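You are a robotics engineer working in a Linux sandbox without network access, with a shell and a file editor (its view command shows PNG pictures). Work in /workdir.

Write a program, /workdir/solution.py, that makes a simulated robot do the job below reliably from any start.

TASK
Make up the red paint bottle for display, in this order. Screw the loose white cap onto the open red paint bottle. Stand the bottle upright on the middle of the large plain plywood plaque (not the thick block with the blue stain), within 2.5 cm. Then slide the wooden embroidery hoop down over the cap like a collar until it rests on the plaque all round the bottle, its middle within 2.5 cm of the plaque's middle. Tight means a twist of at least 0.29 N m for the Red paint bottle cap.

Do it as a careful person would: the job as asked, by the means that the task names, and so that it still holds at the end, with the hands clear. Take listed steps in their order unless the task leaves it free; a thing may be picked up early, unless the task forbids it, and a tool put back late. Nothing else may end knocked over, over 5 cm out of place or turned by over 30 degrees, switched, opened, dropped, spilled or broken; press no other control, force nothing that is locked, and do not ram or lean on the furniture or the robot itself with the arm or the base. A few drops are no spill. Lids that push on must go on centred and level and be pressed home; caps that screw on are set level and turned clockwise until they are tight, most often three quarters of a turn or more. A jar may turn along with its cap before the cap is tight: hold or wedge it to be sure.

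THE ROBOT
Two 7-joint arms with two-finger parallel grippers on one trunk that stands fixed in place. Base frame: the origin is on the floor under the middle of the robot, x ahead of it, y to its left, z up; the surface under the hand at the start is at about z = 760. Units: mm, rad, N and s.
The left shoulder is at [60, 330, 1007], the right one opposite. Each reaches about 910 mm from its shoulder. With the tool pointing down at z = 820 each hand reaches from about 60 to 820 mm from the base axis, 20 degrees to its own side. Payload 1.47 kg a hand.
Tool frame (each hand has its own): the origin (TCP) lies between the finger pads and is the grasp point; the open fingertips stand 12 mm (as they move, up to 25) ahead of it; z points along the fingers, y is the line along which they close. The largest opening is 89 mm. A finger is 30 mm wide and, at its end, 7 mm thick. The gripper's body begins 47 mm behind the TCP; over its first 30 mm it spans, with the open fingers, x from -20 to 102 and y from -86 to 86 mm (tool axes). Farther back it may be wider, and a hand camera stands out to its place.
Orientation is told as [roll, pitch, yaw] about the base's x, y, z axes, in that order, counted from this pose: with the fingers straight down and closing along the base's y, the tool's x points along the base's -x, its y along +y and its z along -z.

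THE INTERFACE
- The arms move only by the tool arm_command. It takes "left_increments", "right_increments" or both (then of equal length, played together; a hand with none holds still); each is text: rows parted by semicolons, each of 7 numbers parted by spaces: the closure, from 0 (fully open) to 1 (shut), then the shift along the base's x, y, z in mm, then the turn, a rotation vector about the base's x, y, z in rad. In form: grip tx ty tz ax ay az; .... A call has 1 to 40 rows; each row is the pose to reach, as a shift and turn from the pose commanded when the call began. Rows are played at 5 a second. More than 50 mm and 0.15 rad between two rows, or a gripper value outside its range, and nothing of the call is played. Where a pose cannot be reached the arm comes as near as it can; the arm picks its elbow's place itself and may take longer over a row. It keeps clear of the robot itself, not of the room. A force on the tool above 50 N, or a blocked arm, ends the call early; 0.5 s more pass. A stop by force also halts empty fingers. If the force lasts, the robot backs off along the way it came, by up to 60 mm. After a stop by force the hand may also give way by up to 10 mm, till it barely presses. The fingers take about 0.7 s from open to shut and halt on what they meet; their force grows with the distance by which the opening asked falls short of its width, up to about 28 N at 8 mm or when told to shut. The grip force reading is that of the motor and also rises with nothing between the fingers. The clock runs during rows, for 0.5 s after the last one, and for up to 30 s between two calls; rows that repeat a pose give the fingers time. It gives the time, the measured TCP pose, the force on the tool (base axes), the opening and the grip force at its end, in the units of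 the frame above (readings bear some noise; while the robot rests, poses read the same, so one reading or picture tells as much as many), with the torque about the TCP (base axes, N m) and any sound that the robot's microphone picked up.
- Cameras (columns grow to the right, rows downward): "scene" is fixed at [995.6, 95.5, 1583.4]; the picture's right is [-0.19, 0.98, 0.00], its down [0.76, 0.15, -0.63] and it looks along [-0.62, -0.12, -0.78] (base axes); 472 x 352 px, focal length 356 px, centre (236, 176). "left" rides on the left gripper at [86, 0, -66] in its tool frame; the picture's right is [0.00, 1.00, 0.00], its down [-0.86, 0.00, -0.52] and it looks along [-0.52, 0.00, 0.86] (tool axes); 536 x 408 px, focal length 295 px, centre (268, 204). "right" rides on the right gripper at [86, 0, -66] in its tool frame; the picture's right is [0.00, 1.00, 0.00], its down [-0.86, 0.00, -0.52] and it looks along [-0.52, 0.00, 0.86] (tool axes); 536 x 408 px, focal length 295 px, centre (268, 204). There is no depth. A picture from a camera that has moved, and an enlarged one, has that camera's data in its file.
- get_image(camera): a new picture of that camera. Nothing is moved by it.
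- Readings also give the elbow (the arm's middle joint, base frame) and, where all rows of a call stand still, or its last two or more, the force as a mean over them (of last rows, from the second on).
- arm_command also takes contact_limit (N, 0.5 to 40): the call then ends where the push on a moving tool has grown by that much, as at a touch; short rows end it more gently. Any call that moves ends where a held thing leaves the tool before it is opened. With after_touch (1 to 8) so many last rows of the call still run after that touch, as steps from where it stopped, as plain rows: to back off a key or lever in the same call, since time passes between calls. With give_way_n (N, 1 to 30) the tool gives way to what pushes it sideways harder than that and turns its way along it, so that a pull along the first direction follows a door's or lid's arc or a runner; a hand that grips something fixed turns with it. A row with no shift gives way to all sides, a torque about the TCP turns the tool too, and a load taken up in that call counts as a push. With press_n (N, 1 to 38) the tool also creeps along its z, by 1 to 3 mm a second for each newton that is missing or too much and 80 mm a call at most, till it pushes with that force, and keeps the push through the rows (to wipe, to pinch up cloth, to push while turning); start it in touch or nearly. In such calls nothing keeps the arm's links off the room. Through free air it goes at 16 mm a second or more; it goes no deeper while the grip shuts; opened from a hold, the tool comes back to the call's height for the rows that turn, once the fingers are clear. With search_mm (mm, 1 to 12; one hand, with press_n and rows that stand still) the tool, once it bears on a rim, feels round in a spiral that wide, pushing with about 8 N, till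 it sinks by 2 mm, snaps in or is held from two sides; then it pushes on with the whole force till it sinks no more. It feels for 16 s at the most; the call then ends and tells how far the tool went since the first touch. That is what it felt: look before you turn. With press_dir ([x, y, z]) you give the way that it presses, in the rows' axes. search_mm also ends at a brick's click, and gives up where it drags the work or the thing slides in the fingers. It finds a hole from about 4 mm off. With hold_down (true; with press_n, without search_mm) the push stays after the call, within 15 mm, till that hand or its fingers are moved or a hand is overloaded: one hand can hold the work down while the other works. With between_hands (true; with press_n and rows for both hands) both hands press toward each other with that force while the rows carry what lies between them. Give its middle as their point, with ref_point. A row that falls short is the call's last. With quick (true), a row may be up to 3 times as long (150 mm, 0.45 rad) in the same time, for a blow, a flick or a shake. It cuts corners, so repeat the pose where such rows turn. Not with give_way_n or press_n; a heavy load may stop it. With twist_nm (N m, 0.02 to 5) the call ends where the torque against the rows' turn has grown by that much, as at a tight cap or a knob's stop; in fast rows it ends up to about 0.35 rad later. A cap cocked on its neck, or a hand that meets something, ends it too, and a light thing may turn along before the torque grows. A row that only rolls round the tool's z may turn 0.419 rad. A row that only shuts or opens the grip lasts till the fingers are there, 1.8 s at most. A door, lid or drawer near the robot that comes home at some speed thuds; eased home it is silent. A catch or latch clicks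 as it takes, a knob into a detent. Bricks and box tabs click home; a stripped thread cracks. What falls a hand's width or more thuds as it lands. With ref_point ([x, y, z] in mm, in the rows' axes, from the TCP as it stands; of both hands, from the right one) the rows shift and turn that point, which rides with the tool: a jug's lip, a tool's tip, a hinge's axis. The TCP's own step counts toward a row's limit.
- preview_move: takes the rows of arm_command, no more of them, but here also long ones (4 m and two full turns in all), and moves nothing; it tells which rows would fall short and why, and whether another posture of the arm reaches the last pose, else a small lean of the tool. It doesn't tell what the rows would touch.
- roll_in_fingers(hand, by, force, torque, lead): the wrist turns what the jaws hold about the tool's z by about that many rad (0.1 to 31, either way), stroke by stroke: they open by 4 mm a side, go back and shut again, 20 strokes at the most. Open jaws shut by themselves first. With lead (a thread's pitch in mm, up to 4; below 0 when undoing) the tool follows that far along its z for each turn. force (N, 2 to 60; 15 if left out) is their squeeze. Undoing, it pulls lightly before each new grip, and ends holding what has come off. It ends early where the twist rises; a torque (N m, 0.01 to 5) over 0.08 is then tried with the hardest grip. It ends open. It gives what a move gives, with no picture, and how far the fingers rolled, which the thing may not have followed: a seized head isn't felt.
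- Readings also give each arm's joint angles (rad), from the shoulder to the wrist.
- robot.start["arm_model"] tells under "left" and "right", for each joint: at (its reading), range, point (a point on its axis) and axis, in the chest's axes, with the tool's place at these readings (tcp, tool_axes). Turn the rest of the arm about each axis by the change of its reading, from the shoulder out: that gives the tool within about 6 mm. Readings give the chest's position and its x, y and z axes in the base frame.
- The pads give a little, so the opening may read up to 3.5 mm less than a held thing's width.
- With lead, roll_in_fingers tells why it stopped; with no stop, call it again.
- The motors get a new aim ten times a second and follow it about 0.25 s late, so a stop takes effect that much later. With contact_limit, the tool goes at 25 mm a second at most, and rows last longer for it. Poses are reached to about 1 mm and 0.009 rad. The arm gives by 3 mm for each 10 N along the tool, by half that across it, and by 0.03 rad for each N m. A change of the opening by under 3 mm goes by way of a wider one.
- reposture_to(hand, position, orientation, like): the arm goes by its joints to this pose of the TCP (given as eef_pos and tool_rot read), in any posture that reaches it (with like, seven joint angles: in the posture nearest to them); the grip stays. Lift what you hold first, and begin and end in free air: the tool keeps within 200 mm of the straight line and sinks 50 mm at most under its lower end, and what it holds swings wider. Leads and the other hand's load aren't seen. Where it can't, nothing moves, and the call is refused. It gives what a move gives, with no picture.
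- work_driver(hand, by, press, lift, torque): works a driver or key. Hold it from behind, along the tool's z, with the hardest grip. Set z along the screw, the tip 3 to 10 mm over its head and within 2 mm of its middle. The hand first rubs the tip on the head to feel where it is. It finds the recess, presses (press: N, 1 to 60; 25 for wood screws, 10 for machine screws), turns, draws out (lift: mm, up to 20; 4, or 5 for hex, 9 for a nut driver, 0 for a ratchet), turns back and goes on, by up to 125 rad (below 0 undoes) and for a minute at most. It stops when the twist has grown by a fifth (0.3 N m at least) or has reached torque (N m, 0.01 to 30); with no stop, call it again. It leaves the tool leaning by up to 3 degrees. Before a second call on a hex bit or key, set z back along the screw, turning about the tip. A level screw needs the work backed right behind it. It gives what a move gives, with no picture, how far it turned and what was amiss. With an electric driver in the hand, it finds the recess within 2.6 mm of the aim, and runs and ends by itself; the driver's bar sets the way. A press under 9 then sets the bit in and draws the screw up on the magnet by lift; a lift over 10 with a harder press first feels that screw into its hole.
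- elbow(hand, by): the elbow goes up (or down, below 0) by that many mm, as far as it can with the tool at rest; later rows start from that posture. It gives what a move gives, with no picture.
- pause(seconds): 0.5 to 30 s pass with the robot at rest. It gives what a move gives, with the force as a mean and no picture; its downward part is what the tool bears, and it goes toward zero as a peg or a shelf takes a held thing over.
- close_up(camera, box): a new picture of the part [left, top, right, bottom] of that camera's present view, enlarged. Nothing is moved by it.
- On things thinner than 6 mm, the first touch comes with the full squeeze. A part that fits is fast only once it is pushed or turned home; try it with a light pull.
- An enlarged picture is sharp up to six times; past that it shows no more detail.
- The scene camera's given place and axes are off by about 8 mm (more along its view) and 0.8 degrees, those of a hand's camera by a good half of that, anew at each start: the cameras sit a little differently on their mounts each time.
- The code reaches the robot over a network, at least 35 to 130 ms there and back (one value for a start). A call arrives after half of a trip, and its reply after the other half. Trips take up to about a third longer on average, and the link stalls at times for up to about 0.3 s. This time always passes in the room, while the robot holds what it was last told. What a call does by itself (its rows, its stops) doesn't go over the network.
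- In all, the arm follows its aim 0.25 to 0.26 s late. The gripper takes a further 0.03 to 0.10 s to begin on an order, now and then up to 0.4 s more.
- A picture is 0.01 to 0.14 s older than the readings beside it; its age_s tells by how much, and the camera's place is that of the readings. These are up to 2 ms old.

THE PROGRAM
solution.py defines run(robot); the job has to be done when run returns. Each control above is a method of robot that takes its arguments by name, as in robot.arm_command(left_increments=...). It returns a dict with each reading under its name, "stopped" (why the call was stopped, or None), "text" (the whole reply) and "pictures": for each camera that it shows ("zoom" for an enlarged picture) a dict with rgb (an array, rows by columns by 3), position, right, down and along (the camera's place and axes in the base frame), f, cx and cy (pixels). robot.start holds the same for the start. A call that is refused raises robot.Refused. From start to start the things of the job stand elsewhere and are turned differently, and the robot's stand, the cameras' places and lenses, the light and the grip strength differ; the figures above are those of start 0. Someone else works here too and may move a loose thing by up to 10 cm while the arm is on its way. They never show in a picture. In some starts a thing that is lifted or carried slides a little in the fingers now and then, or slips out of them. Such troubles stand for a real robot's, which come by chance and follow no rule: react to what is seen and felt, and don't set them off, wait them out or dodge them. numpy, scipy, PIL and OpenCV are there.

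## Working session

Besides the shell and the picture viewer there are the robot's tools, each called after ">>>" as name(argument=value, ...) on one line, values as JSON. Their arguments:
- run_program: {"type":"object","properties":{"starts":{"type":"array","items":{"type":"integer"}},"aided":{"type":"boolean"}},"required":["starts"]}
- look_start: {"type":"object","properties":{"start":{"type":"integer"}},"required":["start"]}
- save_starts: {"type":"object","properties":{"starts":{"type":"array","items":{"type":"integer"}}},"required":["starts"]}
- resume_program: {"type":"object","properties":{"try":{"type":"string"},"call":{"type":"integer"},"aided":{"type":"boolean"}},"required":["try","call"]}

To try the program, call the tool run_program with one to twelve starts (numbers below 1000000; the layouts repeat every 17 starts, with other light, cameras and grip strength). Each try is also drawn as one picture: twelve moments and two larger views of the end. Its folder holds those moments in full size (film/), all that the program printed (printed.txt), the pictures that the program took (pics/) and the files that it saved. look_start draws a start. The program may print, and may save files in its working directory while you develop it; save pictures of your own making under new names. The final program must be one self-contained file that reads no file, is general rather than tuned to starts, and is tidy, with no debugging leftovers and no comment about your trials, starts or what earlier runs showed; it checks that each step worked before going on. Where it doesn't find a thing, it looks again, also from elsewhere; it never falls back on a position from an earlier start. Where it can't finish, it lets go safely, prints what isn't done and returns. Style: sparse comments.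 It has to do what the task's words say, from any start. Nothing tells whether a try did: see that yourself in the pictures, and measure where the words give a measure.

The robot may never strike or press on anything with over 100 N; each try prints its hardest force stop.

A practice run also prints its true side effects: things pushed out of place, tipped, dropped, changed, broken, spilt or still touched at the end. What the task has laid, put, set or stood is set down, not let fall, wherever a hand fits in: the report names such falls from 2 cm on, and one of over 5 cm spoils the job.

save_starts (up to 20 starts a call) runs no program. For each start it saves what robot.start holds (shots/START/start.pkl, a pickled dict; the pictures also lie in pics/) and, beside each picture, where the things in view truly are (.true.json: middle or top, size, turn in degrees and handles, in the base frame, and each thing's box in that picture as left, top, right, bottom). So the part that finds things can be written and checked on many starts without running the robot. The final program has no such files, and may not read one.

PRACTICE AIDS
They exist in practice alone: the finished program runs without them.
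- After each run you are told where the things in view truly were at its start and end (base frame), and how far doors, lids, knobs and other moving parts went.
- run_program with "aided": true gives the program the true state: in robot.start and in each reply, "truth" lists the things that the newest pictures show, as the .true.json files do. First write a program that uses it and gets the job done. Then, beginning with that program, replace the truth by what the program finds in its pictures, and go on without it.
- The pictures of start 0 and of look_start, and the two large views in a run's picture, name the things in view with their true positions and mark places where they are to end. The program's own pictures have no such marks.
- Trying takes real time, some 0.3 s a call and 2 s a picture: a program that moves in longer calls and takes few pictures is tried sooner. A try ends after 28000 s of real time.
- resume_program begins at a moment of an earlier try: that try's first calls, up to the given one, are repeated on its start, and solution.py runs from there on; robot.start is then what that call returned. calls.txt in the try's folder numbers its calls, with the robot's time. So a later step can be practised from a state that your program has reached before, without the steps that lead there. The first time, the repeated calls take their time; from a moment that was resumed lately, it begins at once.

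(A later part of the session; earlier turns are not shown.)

View /workdir/dev/objs.png

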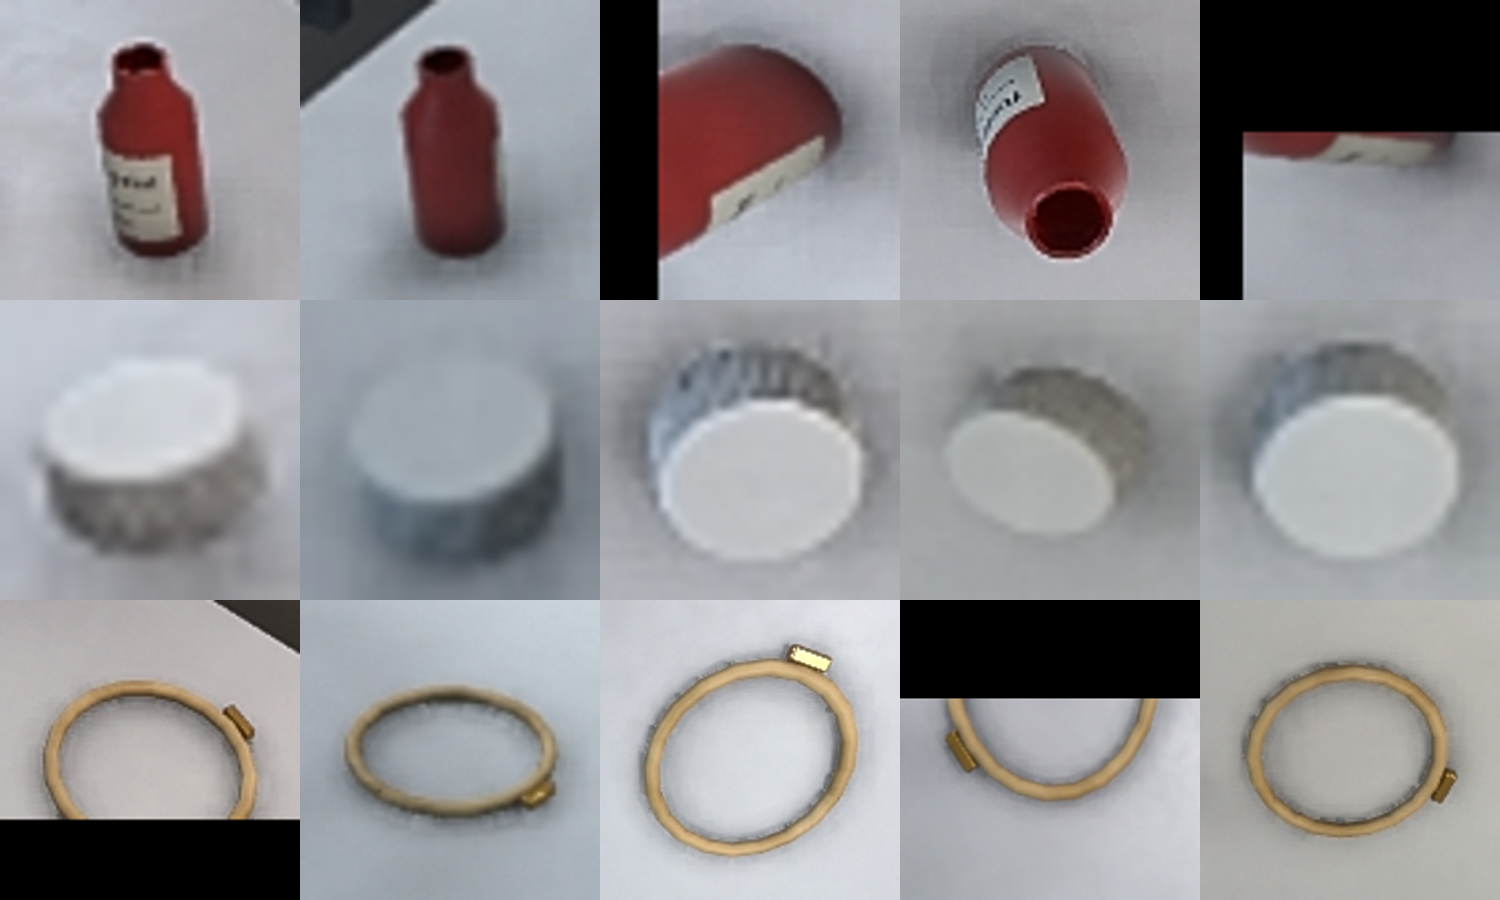

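```bash
cd /workdir
cat > dev/kin.py <<'E'
import numpy as np, pickle
from scipy.spatial.transform import Rotation as Rot
R0=np.diag([-1.,1,-1])
def rv(v): return Rot.from_rotvec(v).as_matrix()
def rot_of(rpy): return Rot.from_euler('xyz',rpy).as_matrix()@R0
def rpy_of(R): return Rot.from_matrix(R@R0.T).as_euler('xyz')
def axrot(a,t):
    K=np.array([[0,-a[2],a[1]],[a[2],0,-a[0]],[-a[1],a[0],0]])
    return np.eye(3)+np.sin(t)*K+(1-np.cos(t))*K@K
def aim(az,tilt,cam_far=True):
    z=np.array([np.sin(tilt)*np.cos(az),np.sin(tilt)*np.sin(az),-np.cos(tilt)])
    x=np.array([np.cos(tilt)*np.cos(az),np.cos(tilt)*np.sin(az),np.sin(tilt)])
    if not cam_far: x=-x
    return np.column_stack([x,np.cross(z,x),z])
class Arm:
    def __init__(s,start,h):
        m=start['arm_model'][h]; C=np.array(start['chest axes']).T; c=np.array(start['chest position'])
        s.at=np.array(m['at']); s.rng=np.array(m['range'])
        s.pt=np.array(m['point'])@C.T+c; s.ax=np.array(m['axis'])@C.T
        s.ax/=np.linalg.norm(s.ax,axis=1)[:,None]
        s.tcp=C@np.array(m['tcp'])+c; s.R=C@np.array(m['tool_axes']).T
    def fk(s,q):
        R=np.eye(3); t=np.zeros(3); P=[];A=[]
        for i in range(7):
            P.append(R@s.pt[i]+t); A.append(R@s.ax[i])
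            Q=axrot(s.ax[i],q[i]-s.at[i]); t=t+R@(s.pt[i]-Q@s.pt[i]); R=R@Q
        return R@s.tcp+t,R@s.R,np.array(P),np.array(A)
    def ik(s,p,R,q,n=80):
        q=np.array(q,float)
        for _ in range(n):
            p1,R1,P,A=s.fk(q)
            e=np.r_[(p-p1)/300,Rot.from_matrix(R@R1.T).as_rotvec()]
            if np.linalg.norm(e)<1e-4: return q
            J=np.vstack([np.cross(A,p1-P).T/300,A.T])
            d=J.T@np.linalg.solve(J@J.T+1e-3*np.eye(6),e)
            q=np.clip(q+d*min(1,0.4/np.abs(d).max()),s.rng[:,0]+0.05,s.rng[:,1]-0.05)
        return None
E
cat > dev/k1.py <<'E'
from kin import *
np.set_printoptions(precision=2,suppress=True,linewidth=160)
s=pickle.load(open('../shots/0/start.pkl','rb'))
L=Arm(s,'left'); Rr=Arm(s,'right')
print(L.fk(np.zeros(7))[2],L.fk(np.zeros(7))[0:2])
print(Rr.fk(np.zeros(7))[2],Rr.fk(np.zeros(7))[0:2])
rng=np.random.default_rng(0)
for p,az in [((450,-100,800),-90),((450,-100,800),-60),((450,-100,800),-120),((300,0,800),-90),((859,53,810),-20),((859,53,810),-35)]:
    print(p,az)
    out=[]
    for k in range(60):
        q=L.ik(np.array(p,float),aim(np.radians(az),np.radians(80)),rng.uniform(L.rng[:,0],L.rng[:,1])*0.7)
        if q is not None:
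            P=L.fk(q)[2]; out.append((P[5][2],q,P[3],P[5]))
    out.sort(key=lambda t:-t[0])
    for o in out[::max(1,len(out)//6)]: print('  ',o[1],'elbow',o[2].round(),'wrist',o[3].round())
E
cd dev; python3 k1.py
```

```text
[[  59.77  329.99 1007.  ]
 [  59.77  329.99 1007.  ]
 [  59.77  329.93 1300.05]
 [ 112.22  329.98 1300.04]
 [  34.7   329.99 1642.56]
 [  34.7   329.99 1642.56]
 [ -41.29  330.03 1739.55]] (array([ -41.28,  330.01, 1889.35]), array([[-1., -0.,  0.],
       [ 0., -1., -0.],
       [ 0., -0.,  1.]]))
[[  59.63 -330.01 1007.  ]
 [  59.63 -330.01 1007.  ]
 [  59.62 -330.08 1300.01]
 [ 112.04 -330.04 1300.01]
 [  34.53 -330.   1642.6 ]
 [  34.53 -330.   1642.6 ]
 [ -41.44 -329.95 1739.62]] (array([ -41.42, -329.92, 1889.42]), array([[-1., -0.,  0.],
       [ 0., -1., -0.],
       [ 0., -0.,  1.]]))
(450, -100, 800) -90
   [-0.55  1.36  1.22  2.09  1.32  0.25 -2.89] elbow [ 333.  439. 1052.] wrist [431. 130. 915.]
   [ 1.07  0.78 -0.6   2.15  2.2   1.55 -2.65] elbow [ 199.  137. 1186.] wrist [414. 131. 909.]
   [ 2.45 -1.71 -1.9   2.23  0.03 -0.03 -1.91] elbow [313. 474. 948.] wrist [378. 139. 868.]
   [ 1.87  2.01 -1.27  2.22 -2.79  1.98 -1.6 ] elbow [ 32.  68. 869.] wrist [374. 143. 845.]
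   [ 2.37 -1.97 -1.96  2.12 -1.15  0.14 -0.98] elbow [281. 477. 874.] wrist [387. 150. 801.]
   [-2.35 -1.22  2.68  1.73 -0.92 -1.61  0.43] elbow [ 281.  139. 1063.] wrist [482. 155. 775.]
   [ 0.13  1.16  0.31  1.8  -1.39 -1.08  0.14] elbow [ 344.  277. 1077.] wrist [460. 156. 769.]
(450, -100, 800) -60
   [0.22 0.62 0.46 2.32 2.71 1.06 3.  ] elbow [ 258.  262. 1219.] wrist [344. 104. 917.]
   [-0.54  2.01  1.25  2.37 -0.21 -0.87 -1.86] elbow [307. 420. 867.] wrist [267.  71. 864.]
   [ 2.28  1.85 -1.16  2.35 -2.81  1.19 -1.58] elbow [-83.  89. 905.] wrist [263.  72. 844.]
   [ 2.92 -1.45 -2.23  2.29 -0.48 -1.08 -1.02] elbow [ 356.  354. 1011.] wrist [269.  84. 804.]
   [ 0.14  1.15  0.55  2.23 -0.49 -1.27 -0.53] elbow [ 339.  262. 1086.] wrist [290. 101. 778.]
   [ 0.33  1.07  0.36  2.21 -0.45 -1.35 -0.34] elbow [ 319.  222. 1104.] wrist [301. 109. 772.]
(450, -100, 800) -120
   [ 0.81  0.98 -0.52  1.66  1.69  1.79 -2.57] elbow [ 264.  153. 1132.] wrist [530. 121. 906.]
   [ 1.    1.1  -0.78  1.67  1.89  1.98 -2.53] elbow [ 241.  116. 1106.] wrist [529. 123. 904.]
   [ 2.86 -1.2  -2.23  1.73  0.65  0.94 -2.28] elbow [ 345.  371. 1083.] wrist [517. 132. 892.]
   [-1.78 -1.83  1.72  1.76  3.    2.48 -1.96] elbow [170.  65. 926.] wrist [508. 141. 872.]
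   [ 1.38  2.01 -1.51  1.76 -2.95  2.47 -1.75] elbow [161.  81. 880.] wrist [506. 146. 856.]
   [-0.6   2.    1.46  1.73 -0.63  0.93 -1.48] elbow [308. 435. 880.] wrist [507. 149. 836.]
(300, 0, 800) -90
   [ 1.19  0.53 -0.72  2.72  2.11  1.69 -2.96] elbow [ 160.  173. 1239.] wrist [287. 230. 917.]
   [-1.17  1.68  1.16  2.78  0.64 -0.15 -2.63] elbow [218. 577. 954.] wrist [263. 232. 908.]
   [-1.17 -1.37  2.1   2.82  3.    2.27 -2.23] elbow [ -13.   43. 1039.] wrist [240. 235. 889.]
   [ 2.24  1.76 -0.87  2.8  -2.67  2.19 -1.74] elbow [-83.  84. 919.] wrist [225. 241. 856.]
   [-1.04  1.74  1.05  2.32  3.   -0.2   1.18] elbow [243. 553. 933.] wrist [370. 248. 815.]
   [ 2.11 -1.73 -2.16  2.32 -3.   -0.2   0.86] elbow [243. 553. 933.] wrist [358. 252. 794.]
(859, 53, 810) -20
   [-0.23  1.61  1.21  0.94  2.97  0.35  2.01] elbow [355. 349. 977.] wrist [659. 199. 885.]
   [ 0.02  1.69  1.07  0.9  -0.17 -0.59 -0.99] elbow [347. 278. 948.] wrist [602.  79. 812.]
   [ 0.53  1.6  -0.71  0.85  0.07 -0.62  0.67] elbow [328. 210. 959.] wrist [637. 184. 794.]
   [ 0.12  1.58  0.65  0.87 -0.14 -0.61 -0.57] elbow [346. 263. 962.] wrist [606. 101. 790.]
   [ 0.19  1.54  0.41  0.86 -0.11 -0.62 -0.34] elbow [345. 253. 967.] wrist [610. 117. 782.]
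   [-2.89 -1.53 -2.93  0.86 -0.08 -0.62 -0.16] elbow [343. 245. 969.] wrist [614. 129. 779.]
(859, 53, 810) -35
   [-0.17  1.89  1.95  0.9   0.95 -0.26 -3.  ] elbow [349. 329. 934.] wrist [665. 176. 927.]
   [ 0.03  1.3   0.53  0.93  2.28  0.36 -2.91] elbow [ 353.  295. 1042.] wrist [660. 171. 926.]
   [ 0.68  1.34 -0.73  1.07  2.82  0.74 -2.22] elbow [ 311.  172. 1036.] wrist [632. 138. 898.]
   [ 0.92  1.85 -1.54  1.09 -3.    0.8  -1.61] elbow [273. 139. 926.] wrist [617. 130. 856.]
   [-0.17  1.81  1.27  0.91 -0.91 -0.26 -0.63] elbow [345. 329. 922.] wrist [625. 162. 792.]
   [-0.14  1.89  1.38  0.76 -1.41 -0.19 -0.24] elbow [340. 319. 906.] wrist [639. 185. 780.]
   [ 3.   -1.94 -1.64  0.74 -1.55 -0.14 -0.22] elbow [337. 318. 899.] wrist [640. 186. 780.]
```

```bash
cd /workdir; cat > dev/base.py <<'E'
import numpy as np, time, pickle
from scipy.spatial.transform import Rotation as Rot
from PIL import Image
np.set_printoptions(precision=2,suppress=True,linewidth=160)
R0=np.diag([-1.,1,-1])
def rv(v): return Rot.from_rotvec(v).as_matrix()
def rot_of(rpy): return Rot.from_euler('xyz',rpy).as_matrix()@R0
def rpy_of(R): return Rot.from_matrix(R@R0.T).as_euler('xyz')
def aim(az,tilt,cam_far=True):
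    z=np.array([np.sin(tilt)*np.cos(az),np.sin(tilt)*np.sin(az),-np.cos(tilt)])
    x=np.array([np.cos(tilt)*np.cos(az),np.cos(tilt)*np.sin(az),np.sin(tilt)])
    if not cam_far: x=-x
    return np.column_stack([x,np.cross(z,x),z])
class B:
    def __init__(s,robot):
        s.r=robot; s.last=robot.start; s.g={h:(0. if robot.start[h+'_width']>85 else 1.) for h in('left','right')}
    def call(s,name,**k):
        r=getattr(s.r,name)(**k)
        if 'left_eef_pos' in r: s.last=r
        return r
    def pose(s,h): return np.array(s.last[h+'_eef_pos']),rot_of(s.last[h+'_tool_rot'])
    def rows(s,h,p=None,R=None,g=None,step=40,astep=0.14,hold=1,turn=None):
        p0,Ra=s.pose(h)
        d=np.zeros(3) if p is None else np.array(p)-p0
        w=np.zeros(3) if R is None else Rot.from_matrix(R@Ra.T).as_rotvec()
        if turn is not None: w=np.array(turn,float)
        if g is not None: s.g[h]=g
        n=max(1,int(np.ceil(max(np.linalg.norm(d)/step,np.linalg.norm(w)/astep))))
        ts=[(i+1)/n for i in range(n)]+[1]*hold
        return ';'.join(' '.join('%.4f'%v for v in [s.g[h],*(d*t),*(w*t)]) for t in ts[:40])
    def move(s,h,p=None,R=None,g=None,step=40,astep=0.14,hold=1,turn=None,**k):
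        return s.call('arm_command',**{h+'_increments':s.rows(h,p,R,g,step,astep,hold,turn)},**k)
    def show(s,h,tag=''):
        r=s.last
        print(tag,h,'t',r['time_s'],'p',r[h+'_eef_pos'],'rot',r[h+'_tool_rot'],'w',r[h+'_width'],'gf',r[h+'_grasp_force'],'F',r[h+'_ft_force'],'T',r[h+'_ft_torque'],'q',r[h+'_joint angles'],'stop',r['stopped'])
    def thing(s,name):
        for t in s.last.get('truth',[]):
            if t['name']==name: return t
    def zoom_at(s,cam,pic,P,half,name):
        d=np.array(P)-pic['position']; z=d@pic['along']
        u=pic['cx']+pic['f']*(d@pic['right'])/z; v=pic['cy']+pic['f']*(d@pic['down'])/z; h=half*pic['f']/z
        H,W=pic['rgb'].shape[:2]
        box=[int(max(0,u-h)),int(max(0,v-h)),int(min(W,u+h)),int(min(H,v+h))]
        r=s.r.close_up(camera=cam,box=box); z=r['pictures']['zoom']
        Image.fromarray(z['rgb']).save(name+'.png'); return z
E
cat dev/base.py > solution.py; cat >> solution.py <<'E'
def run(robot):
    b=B(robot)
    print(robot.start.keys()); print(robot.start['truth'])
    sc=robot.start['pictures']['scene']
    pics={}
    r=b.move('right',[450,-330,1100])
    print(r['text']); print(r.keys(), r['pictures'].keys())
    r=b.move('left',[560,30,900])
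    b.show('left')
    def shot(n):
        p,R=b.pose('left')
        z=b.zoom_at('scene',sc,p-R[:,2]*70,150,n); pics[n]=(z,p,R,b.last['left_width'])
    shot('a')
    print({k:(v if k!='rgb' else v.shape) for k,v in pics['a'][0].items()})
    # tool y-axis toward the camera
    v=np.array(sc['along']); 
    r=b.move('left',turn=[0,0,1.57+0.19]); b.show('left')
    shot('b')
    r=b.move('left',turn=[0,0,1.57]); b.show('left')
    r=b.move('left',turn=[0,0,-1.57-1.57]); b.show('left')
    x=v; z=np.array(sc['down']); 
    r=b.move('left',[560,30,950],np.column_stack([x,np.cross(z,x),z])); b.show('left')
    shot('c')
    r=b.move('left',g=0.58,hold=5); b.show('left'); shot('d')
    r=b.move('left',g=0.88,hold=5); b.show('left'); shot('e')
    r=b.move('left',turn=-z*1.5708); b.show('left'); shot('f')
    r=b.move('left',turn=-z*1.5708); b.show('left'); shot('g')
    pickle.dump(pics,open('pics.pkl','wb'))
    for g in (0,0.2,0.4,0.6,0.8,1.0):
        b.move('left',g=g,hold=5); print(g,b.last['left_width'],b.last['left_grasp_force'])
E
```

```text
(no output)
```

>>> run_program(starts=[0], aided=true)

```text
start 0: the program ran to its end; ended at 43 s after 23 calls; force stops 0; side effects: none; picture: runs/002_start0/film.png
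truly, at the start (base frame, mm): red paint bottle middle [388.0, -155.0, 803.0], turned -30.0 degrees; plywood plaque middle [731.0, -62.0, 764.0], turned 101.0 degrees; embroidery hoop middle [457.0, 159.0, 765.0], turned 80.0 degrees; Red paint bottle cap middle [520.0, -150.0, 767.0], turned -90.0 degrees; cream mount board middle [650.0, -250.0, 761.0], turned -81.0 degrees; rubber stamp middle [640.0, -385.0, 774.0], turned -104.0 degrees
truly, at the end (base frame, mm): red paint bottle middle [388.0, -155.0, 803.0], turned -30.0 degrees; plywood plaque middle [731.0, -62.0, 764.0], turned 101.0 degrees; embroidery hoop middle [457.0, 159.0, 765.0], turned 80.0 degrees; Red paint bottle cap middle [520.0, -150.0, 767.0], turned -90.0 degrees; brad tin lid middle [756.0, 221.0, 777.0], turned -138.0 degrees; round brad tin middle [756.0, 221.0, 769.0], turned -138.0 degrees; cream mount board middle [650.0, -250.0, 761.0], turned -81.0 degrees; rubber stamp middle [640.0, -385.0, 774.0], turned -104.0 degrees; grey mount board middle [745.0, -250.0, 761.0], turned -97.0 degrees; single brad card middle [853.0, 218.0, 762.0], turned -81.0 degrees; green brad card middle [826.0, 257.0, 763.0], turned -151.0 degrees; airmail envelope pack middle [798.0, 315.0, 768.0], turned -156.0 degrees; leather offcut middle [851.0, -221.0, 761.0], turned -70.0 degrees; plywood tag middle [650.0, -510.0, 762.0], turned -109.0 degrees; snowflake charm middle [892.0, 264.0, 790.0], turned -81.0 degrees; mount board gift tag middle [930.0, -130.0, 761.0], turned -62.0 degrees
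 -1.047]
chest position: [-0.3, 0.0, 1007.0]
chest axes: [[1.0, 0.0, 0.0], [0.0, 1.0, 0.0], [0.0, 0.0, 1.0]]
dict_keys(['stopped', 'text', 'time_s', 'left_eef_pos', 'left_tool_rot', 'left_ft_force', 'left_ft_torque', 'left_width', 'left_grasp_force', 'left_joint angles', 'left_elbow', 'right_eef_pos', 'right_tool_rot', 'right_ft_force', 'right_ft_torque', 'right_width', 'right_grasp_force', 'right_joint angles', 'right_elbow', "right joints allow a turn about the tool's z of", 'chest position', 'chest axes', 'truth', 'pictures']) dict_keys([])
 left t 3.8 p [559.9, 29.9, 900.8] rot [0.0, 0.0, 0.0] w 88.9 gf 0.1 F [-0.1, -0.1, 0.2] T [-0.04, -0.01, -0.01] q [0.593, 0.438, -0.063, 1.653, 0.031, 1.052, -2.621] stop None
{'position': array([ 995.6,   95.5, 1583.4]), 'right': array([-0.19,  0.98,  0.  ]), 'down': array([ 0.76,  0.15, -0.63]), 'along': array([-0.62, -0.12, -0.78]), 'f': 888.6, 'cx': 216.0, 'cy': 124.8, 'age_s': 0.102, 'rgb': (352, 472, 3)}
 left t 7.4 p [560.4, 30.3, 899.1] rot [0.0, -0.002, 1.763] w 88.9 gf 0.1 F [-0.5, 0.3, -0.6] T [0.0, -0.03, 0.03] q [0.817, 0.461, -0.333, 1.651, 0.166, 1.059, -0.944] stop None
 left t 10.8 p [560.3, 30.3, 900.1] rot [0.0, -0.002, -2.95] w 88.9 gf 0.1 F [-0.5, -0.1, 0.2] T [0.0, 0.0, -0.01] q [1.045, 0.517, -0.623, 1.644, 0.332, 1.091, 0.52] stop None
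 left t 16.3 p [560.3, 30.7, 900.0] rot [0.002, 0.002, 0.187] w 88.9 gf 0.1 F [0.0, 0.6, 0.4] T [-0.02, -0.01, -0.04] q [0.625, 0.44, -0.103, 1.653, 0.051, 1.054, -2.449] stop None
 left t 18.5 p [559.6, 29.8, 949.5] rot [-0.007, -0.887, 0.194] w 88.9 gf 0.0 F [-0.3, -0.5, -0.2] T [-0.01, -0.04, -0.03] q [1.028, 0.166, -0.353, 2.126, -1.264, 0.618, -1.257] stop None
 left t 20.9 p [559.6, 29.6, 949.5] rot [-0.007, -0.887, 0.194] w 37.3 gf 0.1 F [0.9, -0.3, -0.4] T [-0.05, -0.01, -0.04] q [1.028, 0.166, -0.353, 2.126, -1.264, 0.618, -1.257] stop None
 left t 23.2 p [559.6, 29.6, 949.5] rot [-0.007, -0.887, 0.194] w 10.3 gf 0.0 F [0.1, 1.1, 0.1] T [0.02, 0.01, 0.0] q [1.028, 0.166, -0.353, 2.126, -1.264, 0.618, -1.257] stop None
 left t 26.6 p [559.6, 29.5, 950.4] rot [-0.888, 0.0, 1.766] w 10.3 gf 0.1 F [-0.6, 0.7, 0.1] T [-0.02, -0.03, -0.02] q [1.045, 0.169, -0.367, 2.121, -1.251, 0.628, 0.311] stop None
 left t 30.0 p [559.6, 29.4, 949.7] rot [-0.002, 0.885, -2.946] w 10.3 gf 0.0 F [0.2, 0.3, 0.5] T [-0.02, -0.01, -0.01] q [1.154, 0.178, -0.482, 2.122, -1.227, 0.611, 1.868] stop None
0 88.8 0.0
0.2 70.6 0.1
0.4 52.9 0.0
0.6 36.1 0.0
0.8 18.3 0.0
1.0 0.0 22.6
```

```bash
cd /workdir; ls -R runs/002_start0 | head -60; head -c 3500 runs/002_start0/printed.txt | tail -c 2200; cat runs/002_start0/calls.txt | cut -c1-150 | head -8; cd runs/002_start0; python3 -c "
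import pickle,numpy as np,cv2
from PIL import Image
P=pickle.load(open('pics.pkl','rb'))
W=Image.new('RGB',(708*2,528*2))
for j,n in enumerate('cefg'):
    z,p,R,w=P[n]
    im=cv2.resize(z['rgb'],None,fx=1.5,fy=1.5,interpolation=cv2.INTER_CUBIC)
    im=(255*(im/255.)**0.6).astype(np.uint8)
    def pr(X):
        d=X-z['position'];t=d@z['along'];return (int(1.5*(z['cx']+z['f']*d@z['right']/t)),int(1.5*(z['cy']+z['f']*d@z['down']/t)))
    ax=R[:,1] if n in 'ce' or n=='g' else R[:,0]
    for a in range(-100,101,20):
        for c in range(-180,41,20):
            cv2.circle(im,pr(p+ax*a+R[:,2]*c),2 if (a or c) else 4,(255,0,0) if (a and c) else (0,255,0),-1)
    W.paste(Image.fromarray(im),(708*(j%2),528*(j//2)))
W.save('/workdir/dev/grip.png')
"
```

```text
runs/002_start0:
a.png
b.png
c.png
calls.txt
d.png
e.png
f.png
film
film.png
g.png
pics
pics.pkl
printed.txt
solution.py

runs/002_start0/film:
00_0s.png
01_7s.png
02_7s.png
03_16s.png
04_23s.png
05_23s.png
06_30s.png
07_30s.png
08_37s.png
09_43s.png
10_43s.png
11_43s.png

runs/002_start0/pics:
000_left.json
000_left.png
000_right.json
000_right.png
000_scene.json
000_scene.png
003_zoom.json
003_zoom.png
006_zoom.json
006_zoom.png
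011_zoom.json
011_zoom.png
013_zoom.json
013_zoom.png
016_zoom.json
016_zoom.png
018_zoom.json
018_zoom.png
021_zoom.json
021_zoom.png
.6, 73.2, 1064.7]
left_tool_rot: [0.0, 0.0, 0.0]
left_ft_force: [0.1, -0.1, 0.1]
left_ft_torque: [0.0, 0.0, -0.04]
left_width: 88.9
left_grasp_force: 0.0
left_joint angles: [0.696, -0.222, -0.024, 1.995, -0.005, 1.368, -2.468]
left_elbow: [50.4, 338.9, 1302.5]
right_eef_pos: [449.8, -331.1, 1100.8]
right_tool_rot: [0.0, 0.0, 0.0]
right_ft_force: [0.2, 0.1, -0.5]
right_ft_torque: [-0.04, 0.0, 0.0]
right_width: 88.9
right_grasp_force: 0.1
right_joint angles: [1.309, -0.632, -0.925, 1.929, -0.492, 1.621, -2.679]
right_elbow: [62.4, -480.7, 1259.6]
right joints allow a turn about the tool's z of: [6.109, -1.047]
chest position: [-0.3, 0.0, 1007.0]
chest axes: [[1.0, 0.0, 0.0], [0.0, 1.0, 0.0], [0.0, 0.0, 1.0]]
dict_keys(['stopped', 'text', 'time_s', 'left_eef_pos', 'left_tool_rot', 'left_ft_force', 'left_ft_torque', 'left_width', 'left_grasp_force', 'left_joint angles', 'left_elbow', 'right_eef_pos', 'right_tool_rot', 'right_ft_force', 'right_ft_torque', 'right_width', 'right_grasp_force', 'right_joint angles', 'right_elbow', "right joints allow a turn about the tool's z of", 'chest position', 'chest axes', 'truth', 'pictures']) dict_keys([])
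 left t 3.8 p [559.9, 29.9, 900.8] rot [0.0, 0.0, 0.0] w 88.9 gf 0.1 F [-0.1, -0.1, 0.2] T [-0.04, -0.01, -0.01] q [0.593, 0.438, -0.063, 1.653, 0.031, 1.052, -2.621] stop None
{'position': array([ 995.6,   95.5, 1583.4]), 'right': array([-0.19,  0.98,  0.  ]), 'down': array([ 0.76,  0.15, -0.63]), 'along': array([-0.62, -0.12, -0.78]), 'f': 888.6, 'cx': 216.0, 'cy': 124.8, 'age_s': 0.102, 'rgb': (352, 472, 3)}
 left t 7.4 p [560.4, 30.3, 899.1] rot [0.0, -0.002, 1.763] w 88.9 gf 0.1 F [-0.5, 0.3, -0.6] T [0.0, -0.03, 0.03] q [0.817, 0.461, -0.333, 1.651, 0.166, 1.059, -0.944] stop None
 left t 10.8 p [560.3, 30.3, 900.1] rot [0.0, -0.002, -2.95] w 88.9 gf 0.1 F [-0.5, -0.1, 0.2] T [0.0, 0.0, -0.01] q [1.045, 0.517, -0.623, 1.644, 0.332, 1.091, 0.52] stop None
 left t 16.3 p [560.3, 30.7, 900.0] rot [0.002, 0.002, 0.187] w 88.9 gf 0.1 F [0.0, 0.6, 0.4] T [-0.02, -0.01, -0.04] q [0.625, 0.44, -0.103, 1.653, 0.051, 1.054, -2.449] stop None
 left t 18.5 p [559.6, 29.8, 949.5] rot [-0.007, -0.887, 0.194] w 88.9 gf 0.0 F [-0.3, -0.51 1.4 s arm_command
2 3.8 s arm_command
3 3.9 s close_up
4 7.4 s arm_command
5 7.5 s close_up
6 10.8 s arm_command
7 16.3 s arm_command
8 18.5 s arm_command
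```

View /workdir/dev/grip.png

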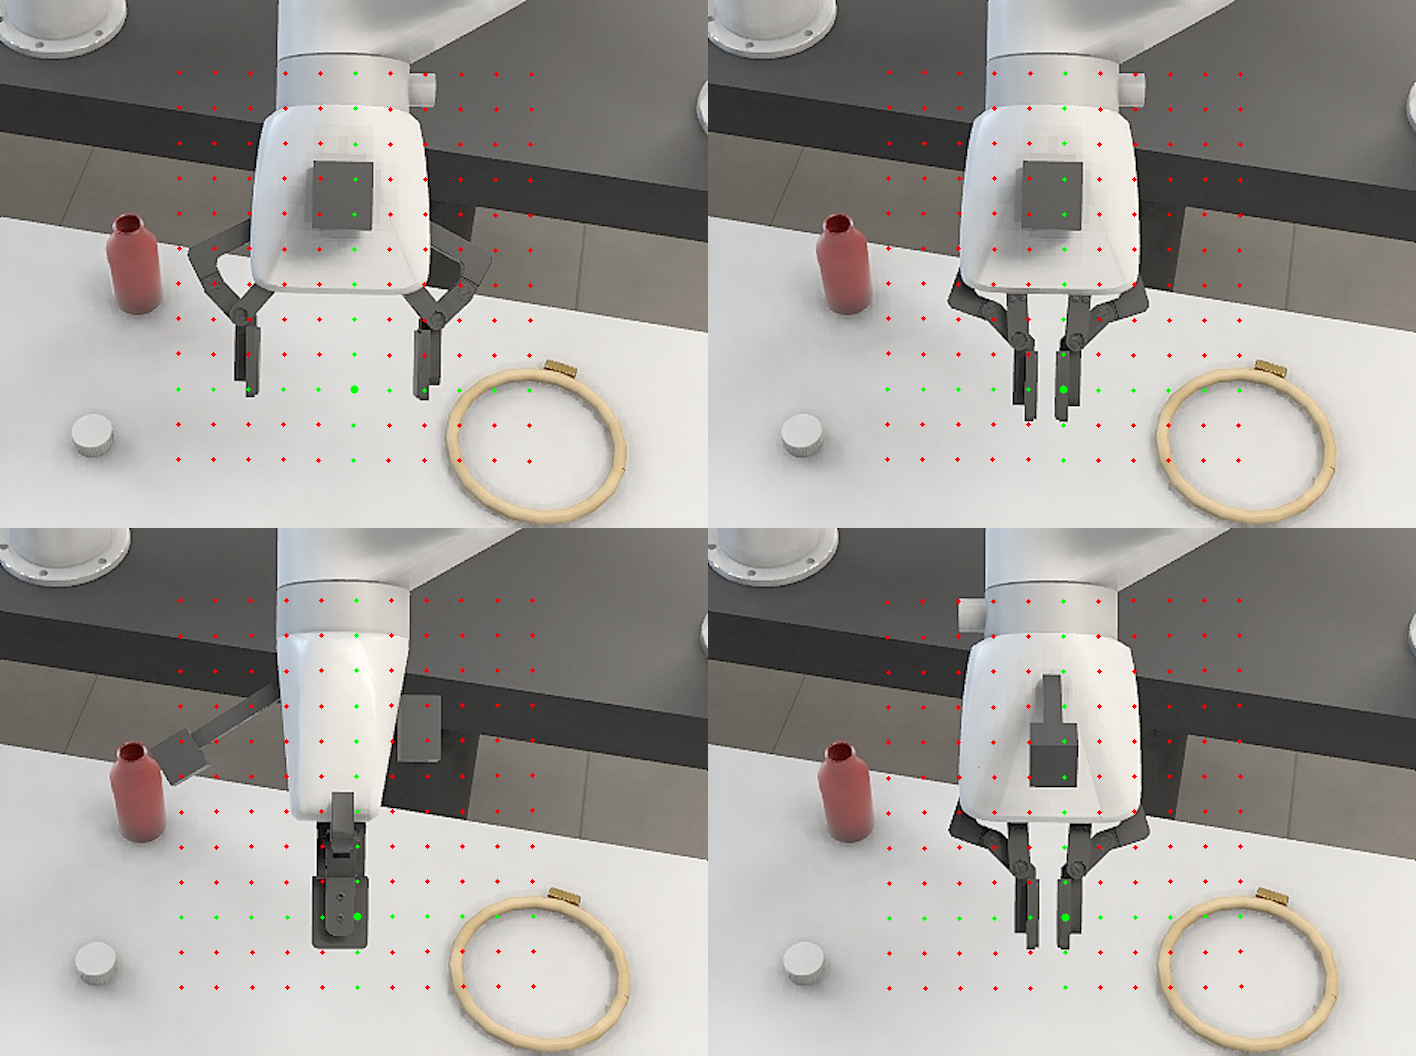

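```bash
cd /workdir
cat >> dev/base.py <<'E'
def axrot(a,t):
    K=np.array([[0,-a[2],a[1]],[a[2],0,-a[0]],[-a[1],a[0],0]])
    return np.eye(3)+np.sin(t)*K+(1-np.cos(t))*K@K
E
sed -n '/^class Arm/,$p' dev/kin.py >> dev/base.py
cat dev/base.py > solution.py; cat >> solution.py <<'E'
def run(robot):
    b=B(robot); D=np.radians
    L=Arm(robot.start,'left'); Rr=Arm(robot.start,'right')
    bot=np.array(b.thing('red paint bottle')['centre']); cap=np.array(b.thing('Red paint bottle cap')['centre'])
    pics={}
    def shot(cam,n,P=None,half=30):
        r=robot.get_image(camera=cam); pic=r['pictures'][cam]; pics[n]=(pic,{k:v for k,v in b.last.items() if k!='pictures'})
        Image.fromarray(pic['rgb']).save(n+'.png')
        if P is not None: pics[n+'z']=(b.zoom_at(cam,pic,P,half,n+'z'),)
        pickle.dump(pics,open('pics.pkl','wb'))
        return r
    def tr():
        for n in('red paint bottle','Red paint bottle cap'): print('    ',b.thing(n))
    az=D(-90)
    b.move('right',[cap[0],cap[1]-50,1000],turn=[0,0,-np.pi]); b.show('right')
    b.move('right',[cap[0],cap[1],900],aim(az,0),g=0.4); b.show('right')
    r=shot('right','cap1',cap); print(r.keys())
    b.move('right',[cap[0],cap[1],800]); b.show('right')
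    b.move('right',[cap[0],cap[1],800]); b.show('right')
    shot('right','cap2',cap)
    b.move('right',[cap[0],cap[1],775],step=4,contact_limit=3); b.show('right','touch')
    p,_=b.pose('right')
    b.move('right',p+[0,0,5]); b.show('right')
    b.move('right',g=1,hold=3); b.show('right','grip')
    shot('right','cap3',cap)
    RL=aim(az,D(78)); u=np.array([np.cos(az),np.sin(az),0])
    pl=np.array([bot[0],bot[1],806])-10*u
    pre=pl-70*u+[0,0,90]
    q=L.ik(pre,RL,[1.07,0.6,-0.5,2.15,2.0,1.55,-2.6]); print(q)
    r=b.call('reposture_to',hand='left',position=list(map(float,pre)),orientation=list(map(float,rpy_of(RL))),like=list(map(float,q))); b.show('left'); print(r['text'][:300])
    shot('left','b1')
    b.move('left',pl-60*u+[0,0,20],RL); b.show('left')
    shot('left','b2')
    b.move('left',pl,RL,step=10); b.show('left')
    b.move('left',pl,RL,step=10); b.show('left'); print(L.fk(b.last['left_joint angles'])[2])
    b.move('left',g=0.5,hold=2)
    b.move('left',g=1,hold=3); b.show('left'); tr()
    shot('left','b3',[bot[0],bot[1],846])
    b.move('right',[cap[0],cap[1],920]); b.show('right'); tr()
    b.move('right',[bot[0],bot[1],920],aim(az,0)); b.show('right')
    b.move('right',[bot[0],bot[1],905],aim(az,0)); b.show('right'); tr()
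    shot('right','n1',[bot[0],bot[1],860],40); shot('left','n1l')
    b.move('right',[bot[0],bot[1],878],aim(az,0)); b.show('right'); tr()
    shot('right','n2',[bot[0],bot[1],850],30); shot('left','n2l',[bot[0],bot[1],850],30)
    b.move('right',[bot[0],bot[1],850],aim(az,0),step=2,contact_limit=3); b.show('right','touch'); b.show('left'); tr()
    shot('right','n3',[bot[0],bot[1],846],30); shot('left','n3l',[bot[0],bot[1],846],30)
    shot('scene','s1',[bot[0],bot[1],880],130)
    r=robot.preview_move(right_increments='1 0 0 0 0 0 -0.5;1 0 0 0 0 0 -1.0;1 0 0 0 0 0 -1.5'); print(r['text'])
    r=robot.preview_move(right_increments='1 0 0 0 0 0 0.5;1 0 0 0 0 0 1.0;1 0 0 0 0 0 1.5'); print(r['text'])
E
```

```text
(no output)
```

>>> run_program(starts=[0], aided=true)

```text
start 0: the program ran to its end; ended at 40 s after 43 calls; force stops 0; side effects: paint bottle is still touched; paint bottle/cap is still touched; picture: runs/003_start0/film.png
truly, at the start (base frame, mm): red paint bottle middle [388.0, -155.0, 803.0], turned -30.0 degrees; plywood plaque middle [731.0, -62.0, 764.0], turned 101.0 degrees; embroidery hoop middle [457.0, 159.0, 765.0], turned 80.0 degrees; Red paint bottle cap middle [520.0, -150.0, 767.0], turned -90.0 degrees; cream mount board middle [650.0, -250.0, 761.0], turned -81.0 degrees; rubber stamp middle [640.0, -385.0, 774.0], turned -104.0 degrees
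truly, at the end (base frame, mm): red paint bottle middle [388.0, -155.0, 803.0], turned -30.0 degrees; plywood plaque middle [731.0, -62.0, 764.0], turned 101.0 degrees; embroidery hoop middle [457.0, 159.0, 765.0], turned 80.0 degrees; Red paint bottle cap middle [388.0, -153.0, 853.0], turned -90.0 degrees; cream mount board middle [650.0, -250.0, 761.0], turned -81.0 degrees; rubber stamp middle [640.0, -385.0, 774.0], turned -104.0 degrees; grey mount board middle [745.0, -250.0, 761.0], turned -97.0 degrees; ink pad middle [770.0, -385.0, 768.0], turned -90.0 degrees
': 'red paint bottle', 'centre': [388.0, -155.0, 803.0], 'size': [38.0, 38.0, 86.0], 'yaw': -30.0, 'tilt': 0, 'foot_top_z': [760.0, 846.0]}
     {'name': 'Red paint bottle cap', 'centre': [520.0, -149.0, 900.0], 'size': [29.0, 28.0, 14.0], 'yaw': -90.0, 'tilt': 0, 'foot_top_z': [893.0, 907.0]}
 right t 32.8 p [387.6, -155.9, 919.3] rot [-0.002, 0.002, 1.568] w 28.6 gf 28.2 F [-0.1, -0.1, 0.2] T [-0.02, 0.04, 0.01] q [1.094, -0.326, -0.579, 2.463, -0.216, 0.967, 2.241] stop None
 right t 33.8 p [388.4, -154.5, 904.9] rot [-0.002, 0.002, 1.566] w 28.6 gf 28.2 F [0.3, -0.4, -0.2] T [0.0, 0.01, 0.02] q [1.096, -0.293, -0.585, 2.482, -0.206, 0.916, 2.232] stop None
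     {'name': 'red paint bottle', 'centre': [388.0, -155.0, 803.0], 'size': [38.0, 38.0, 86.0], 'yaw': -30.0, 'tilt': 0, 'foot_top_z': [760.0, 846.0]}
     {'name': 'Red paint bottle cap', 'centre': [388.0, -153.0, 885.0], 'size': [29.0, 28.0, 14.0], 'yaw': -91.0, 'tilt': 0, 'foot_top_z': [878.0, 892.0]}
 right t 35.6 p [387.4, -156.2, 878.1] rot [0.0, -0.007, 1.576] w 28.6 gf 28.1 F [0.2, 0.4, 0.1] T [-0.01, 0.01, 0.0] q [1.094, -0.246, -0.604, 2.531, -0.182, 0.82, 2.194] stop None
     {'name': 'red paint bottle', 'centre': [388.0, -155.0, 803.0], 'size': [38.0, 38.0, 86.0], 'yaw': -30.0, 'tilt': 0, 'foot_top_z': [760.0, 846.0]}
     {'name': 'Red paint bottle cap', 'centre': [387.0, -155.0, 858.0], 'size': [29.0, 28.0, 14.0], 'yaw': -90.0, 'tilt': 1, 'foot_top_z': [851.0, 865.0]}
touch right t 38.3 p [387.8, -154.7, 873.2] rot [0.0, -0.007, 1.576] w 28.6 gf 27.7 F [0.3, -0.1, 0.9] T [0.0, 0.01, -0.02] q [1.094, -0.229, -0.604, 2.534, -0.173, 0.803, 2.189] stop stopped in row 5 (right hand): the force on the tool changed by as much as was asked; the commanded pose now lies on the row's line, as far along as the tool got
 left t 38.3 p [388.4, -144.6, 806.2] rot [0.002, 1.362, 1.572] w 37.0 gf 27.5 F [0.5, -0.5, -0.6] T [-0.01, -0.02, -0.02] q [1.1, 0.625, -0.428, 2.238, 2.264, 1.333, -2.73] stop stopped in row 5 (right hand): the force on the tool changed by as much as was asked; the commanded pose now lies on the row's line, as far along as the tool got
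     {'name': 'red paint bottle', 'centre': [388.0, -155.0, 803.0], 'size': [38.0, 38.0, 86.0], 'yaw': -30.0, 'tilt': 0, 'foot_top_z': [760.0, 846.0]}
     {'name': 'Red paint bottle cap', 'centre': [388.0, -153.0, 853.0], 'size': [29.0, 28.0, 14.0], 'yaw': -90.0, 'tilt': 1, 'foot_top_z': [846.0, 860.0]}
every row is in reach
every row is in reach
```

```bash
cd /workdir; cut -c1-330 runs/003_start0/printed.txt | head -24; cat > dev/mont.py <<'E'
import sys
from PIL import Image
out=sys.argv[1]; n=int(sys.argv[2]); w=int(sys.argv[3]); fs=sys.argv[4:]
ims=[Image.open(f).convert('RGB') for f in fs]
h=int(w*408/536)
W=Image.new('RGB',(w*n,h*((len(ims)+n-1)//n)))
for i,im in enumerate(ims):
    s=min(w/im.width,h/im.height); W.paste(im.resize((int(im.width*s),int(im.height*s)),Image.LANCZOS),(w*(i%n),h*(i//n)))
W.save(out)
E
cd runs/003_start0; python3 ../../dev/mont.py ../../dev/m.png 4 400 cap1.png cap2z.png cap3.png b1.png b3.png b3z.png n1.png n1z.png n2lz.png n3z.png n3lz.png s1z.png
```

```text
 right t 5.5 p [520.1, -200.4, 1000.1] rot [0.0, -0.004, 3.14] w 88.9 gf 0.1 F [-0.7, 0.0, 0.1] T [0.03, 0.01, 0.03] q [0.899, 0.012, -0.628, 1.932, 0.009, 1.203, 0.271] stop None
 right t 8.8 p [520.3, -149.7, 899.9] rot [0.003, 0.004, 1.574] w 52.5 gf 0.0 F [-0.4, -0.2, -1.0] T [0.03, -0.02, 0.01] q [1.047, 0.204, -0.705, 2.047, 0.159, 0.948, 1.826] stop None
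dict_keys(['stopped', 'text', 'taken', 'truth', 'pictures'])
 right t 10.7 p [519.7, -149.5, 799.5] rot [0.003, 0.004, 1.574] w 52.5 gf 0.1 F [-0.1, 0.1, -0.4] T [0.04, 0.01, 0.0] q [0.96, 0.401, -0.6, 2.128, 0.342, 0.71, 1.7] stop None
 right t 11.8 p [519.7, -149.4, 799.8] rot [0.002, 0.004, 1.576] w 52.5 gf 0.1 F [0.2, -0.3, -0.2] T [0.01, -0.01, -0.01] q [0.96, 0.401, -0.6, 2.128, 0.342, 0.71, 1.7] stop None
touch right t 14.3 p [520.5, -151.0, 782.6] rot [0.002, 0.004, 1.576] w 52.5 gf 0.1 F [0.3, -0.5, 0.2] T [0.01, -0.03, -0.05] q [0.935, 0.44, -0.574, 2.131, 0.377, 0.672, 1.672] stop stopped in row 7 (right hand): the force on the tool changed by as much as was asked; the commanded pose now lies on the row's line, as far along a
 right t 15.3 p [520.3, -151.0, 787.2] rot [0.002, 0.004, 1.574] w 52.5 gf 0.1 F [0.1, 0.3, -0.2] T [-0.02, 0.03, 0.01] q [0.942, 0.428, -0.581, 2.133, 0.367, 0.682, 1.679] stop None
grip right t 17.1 p [520.3, -151.0, 787.0] rot [0.002, 0.004, 1.574] w 28.6 gf 28.0 F [-0.3, 0.2, -0.8] T [0.04, -0.03, -0.01] q [0.941, 0.428, -0.581, 2.131, 0.367, 0.682, 1.679] stop None
[ 1.15  0.27 -0.62  2.45  2.02  1.27 -2.63]
 left t 20.7 p [388.0, -75.0, 895.6] rot [0.009, 1.359, 1.576] w 88.9 gf 0.0 F [0.4, -0.2, -0.2] T [-0.01, 0.03, -0.02] q [1.1, 0.262, -0.571, 2.442, 2.011, 1.255, -2.637] stop None
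time_s: 20.7
left_eef_pos: [388.0, -75.0, 895.6]
left_tool_rot: [0.009, 1.359, 1.576]
left_ft_force: [0.4, -0.2, -0.2]
left_ft_torque: [-0.01, 0.03, -0.02]
left_width: 88.9
left_grasp_force: 0.0
left_joint angles: [1.1, 0.262, -0.571, 2.442, 2.011, 1.255, -2.637]
left_elbow: [135.8, 236.9, 1283.0]
r
 left t 22.2 p [388.1, -84.7, 826.6] rot [-0.007, 1.362, 1.569] w 88.9 gf 0.1 F [0.3, 0.3, 0.2] T [-0.01, 0.01, 0.02] q [1.047, 0.503, -0.497, 2.384, 2.138, 1.384, -2.754] stop None
 left t 24.7 p [387.8, -145.8, 806.1] rot [0.004, 1.363, 1.572] w 88.9 gf 0.0 F [-0.1, 0.6, 0.0] T [0.01, 0.01, 0.0] q [1.103, 0.627, -0.428, 2.236, 2.267, 1.332, -2.728] stop None
 left t 25.8 p [387.9, -144.6, 806.3] rot [0.002, 1.363, 1.572] w 88.9 gf 0.1 F [0.1, 0.2, 0.4] T [0.0, -0.03, 0.02] q [1.101, 0.625, -0.428, 2.239, 2.265, 1.333, -2.73] stop None
[[  59.77  329.99 1007.  ]
```

View /workdir/dev/m.png

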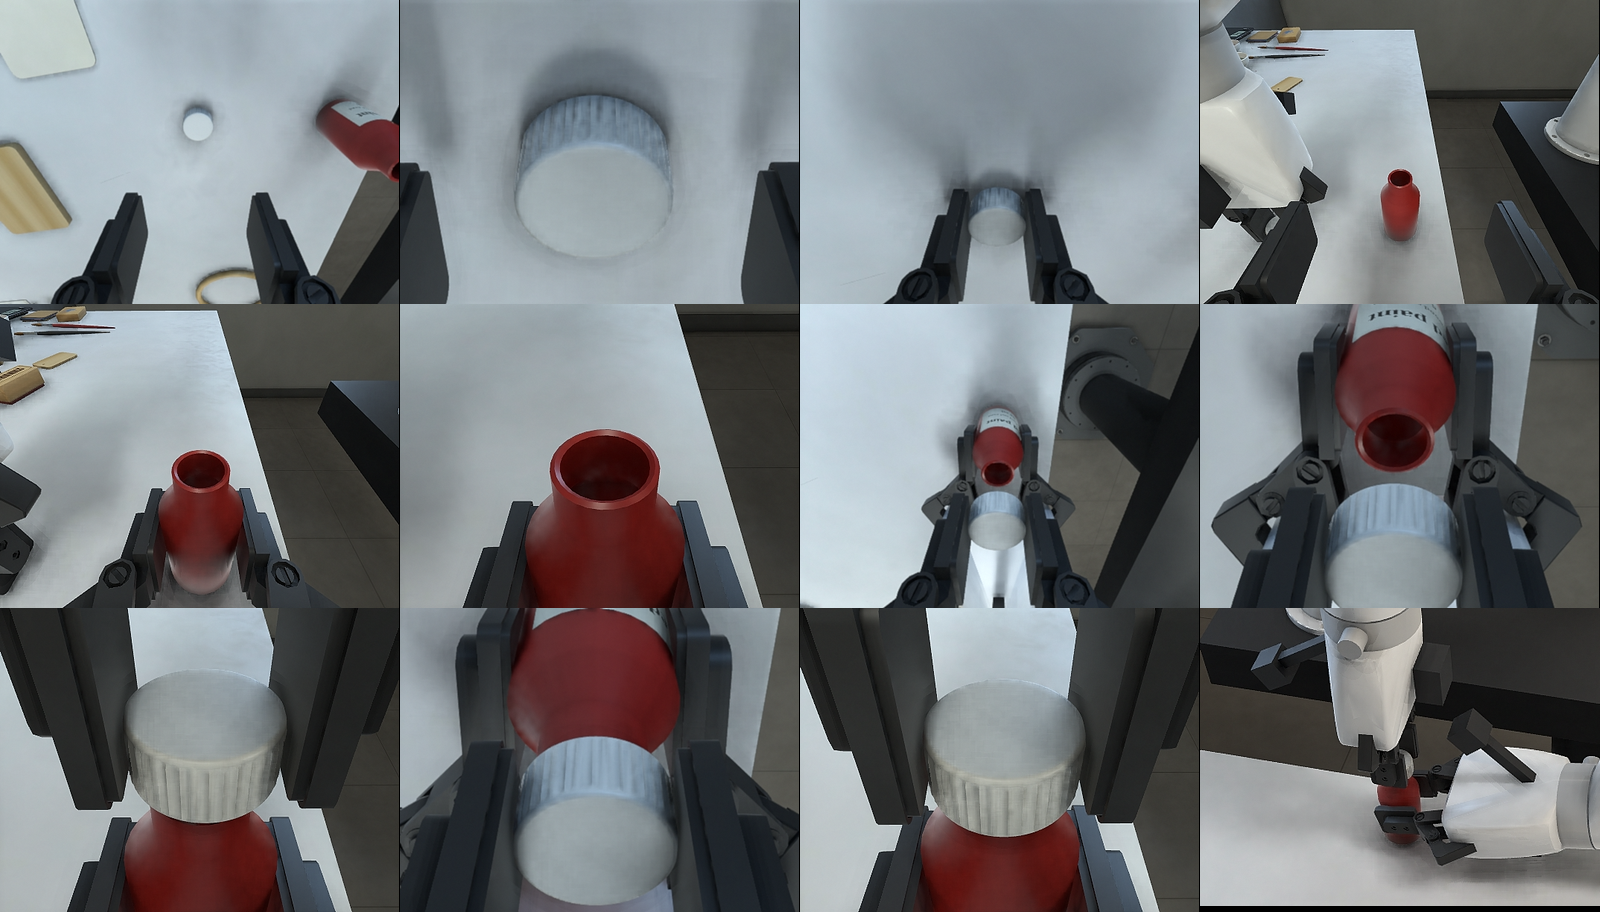

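```bash
cd /workdir; tail -14 runs/003_start0/calls.txt; cat dev/base.py > solution.py; cat >> solution.py <<'E'
def run(robot):
    b=B(robot); D=np.radians
    def tr():
        for n in('red paint bottle','Red paint bottle cap'):
            t=b.thing(n); print('    ',t and (t['centre'],t['yaw'],t['tilt']),end='')
        print([ (k,v) for k,v in b.last.items() if not k.startswith(('left','right','chest','text','truth','time','stopped','pictures'))])
    b.show('right'); tr()
    r=b.call('arm_command',right_increments='1 0 0 0 0 0 0;1 0 0 0 0 0 0',press_n=8,search_mm=4); print(r['text']); tr()
    b.move('right',turn=[0,0,0.6],press_n=5); b.show('right'); tr()
    for k in range(8):
        b.move('right',turn=[0,0,-1.2],press_n=5,twist_nm=0.2,astep=0.1); b.show('right','turn'); print('   L',b.last['left_ft_torque'],b.last['left_ft_force']); tr()
        if b.last['stopped']: break
        b.move('right',g=0.58,hold=1); b.show('right','open')
        b.move('right',turn=[0,0,1.2],astep=0.4); b.show('right','back'); tr()
        b.move('right',g=1,hold=1); b.show('right','shut')
    for k in range(6):
        b.move('right',turn=[0,0,-0.05],hold=3); b.show('right','turn'); print('   L',b.last['left_ft_torque'],b.last['left_ft_force']); tr()
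        if abs(b.last['right_ft_torque'][2])>0.5: break
    robot.get_image(camera='left')
E
```

```text
30 35.6 s arm_command
31 35.7 s get_image
32 36.0 s close_up
33 36.2 s get_image
34 36.5 s close_up
35 38.3 s arm_command
36 38.4 s get_image
37 38.7 s close_up
38 39.0 s get_image
39 39.4 s close_up
40 39.6 s get_image
41 39.9 s close_up
42 40.1 s preview_move
43 40.2 s preview_move
```

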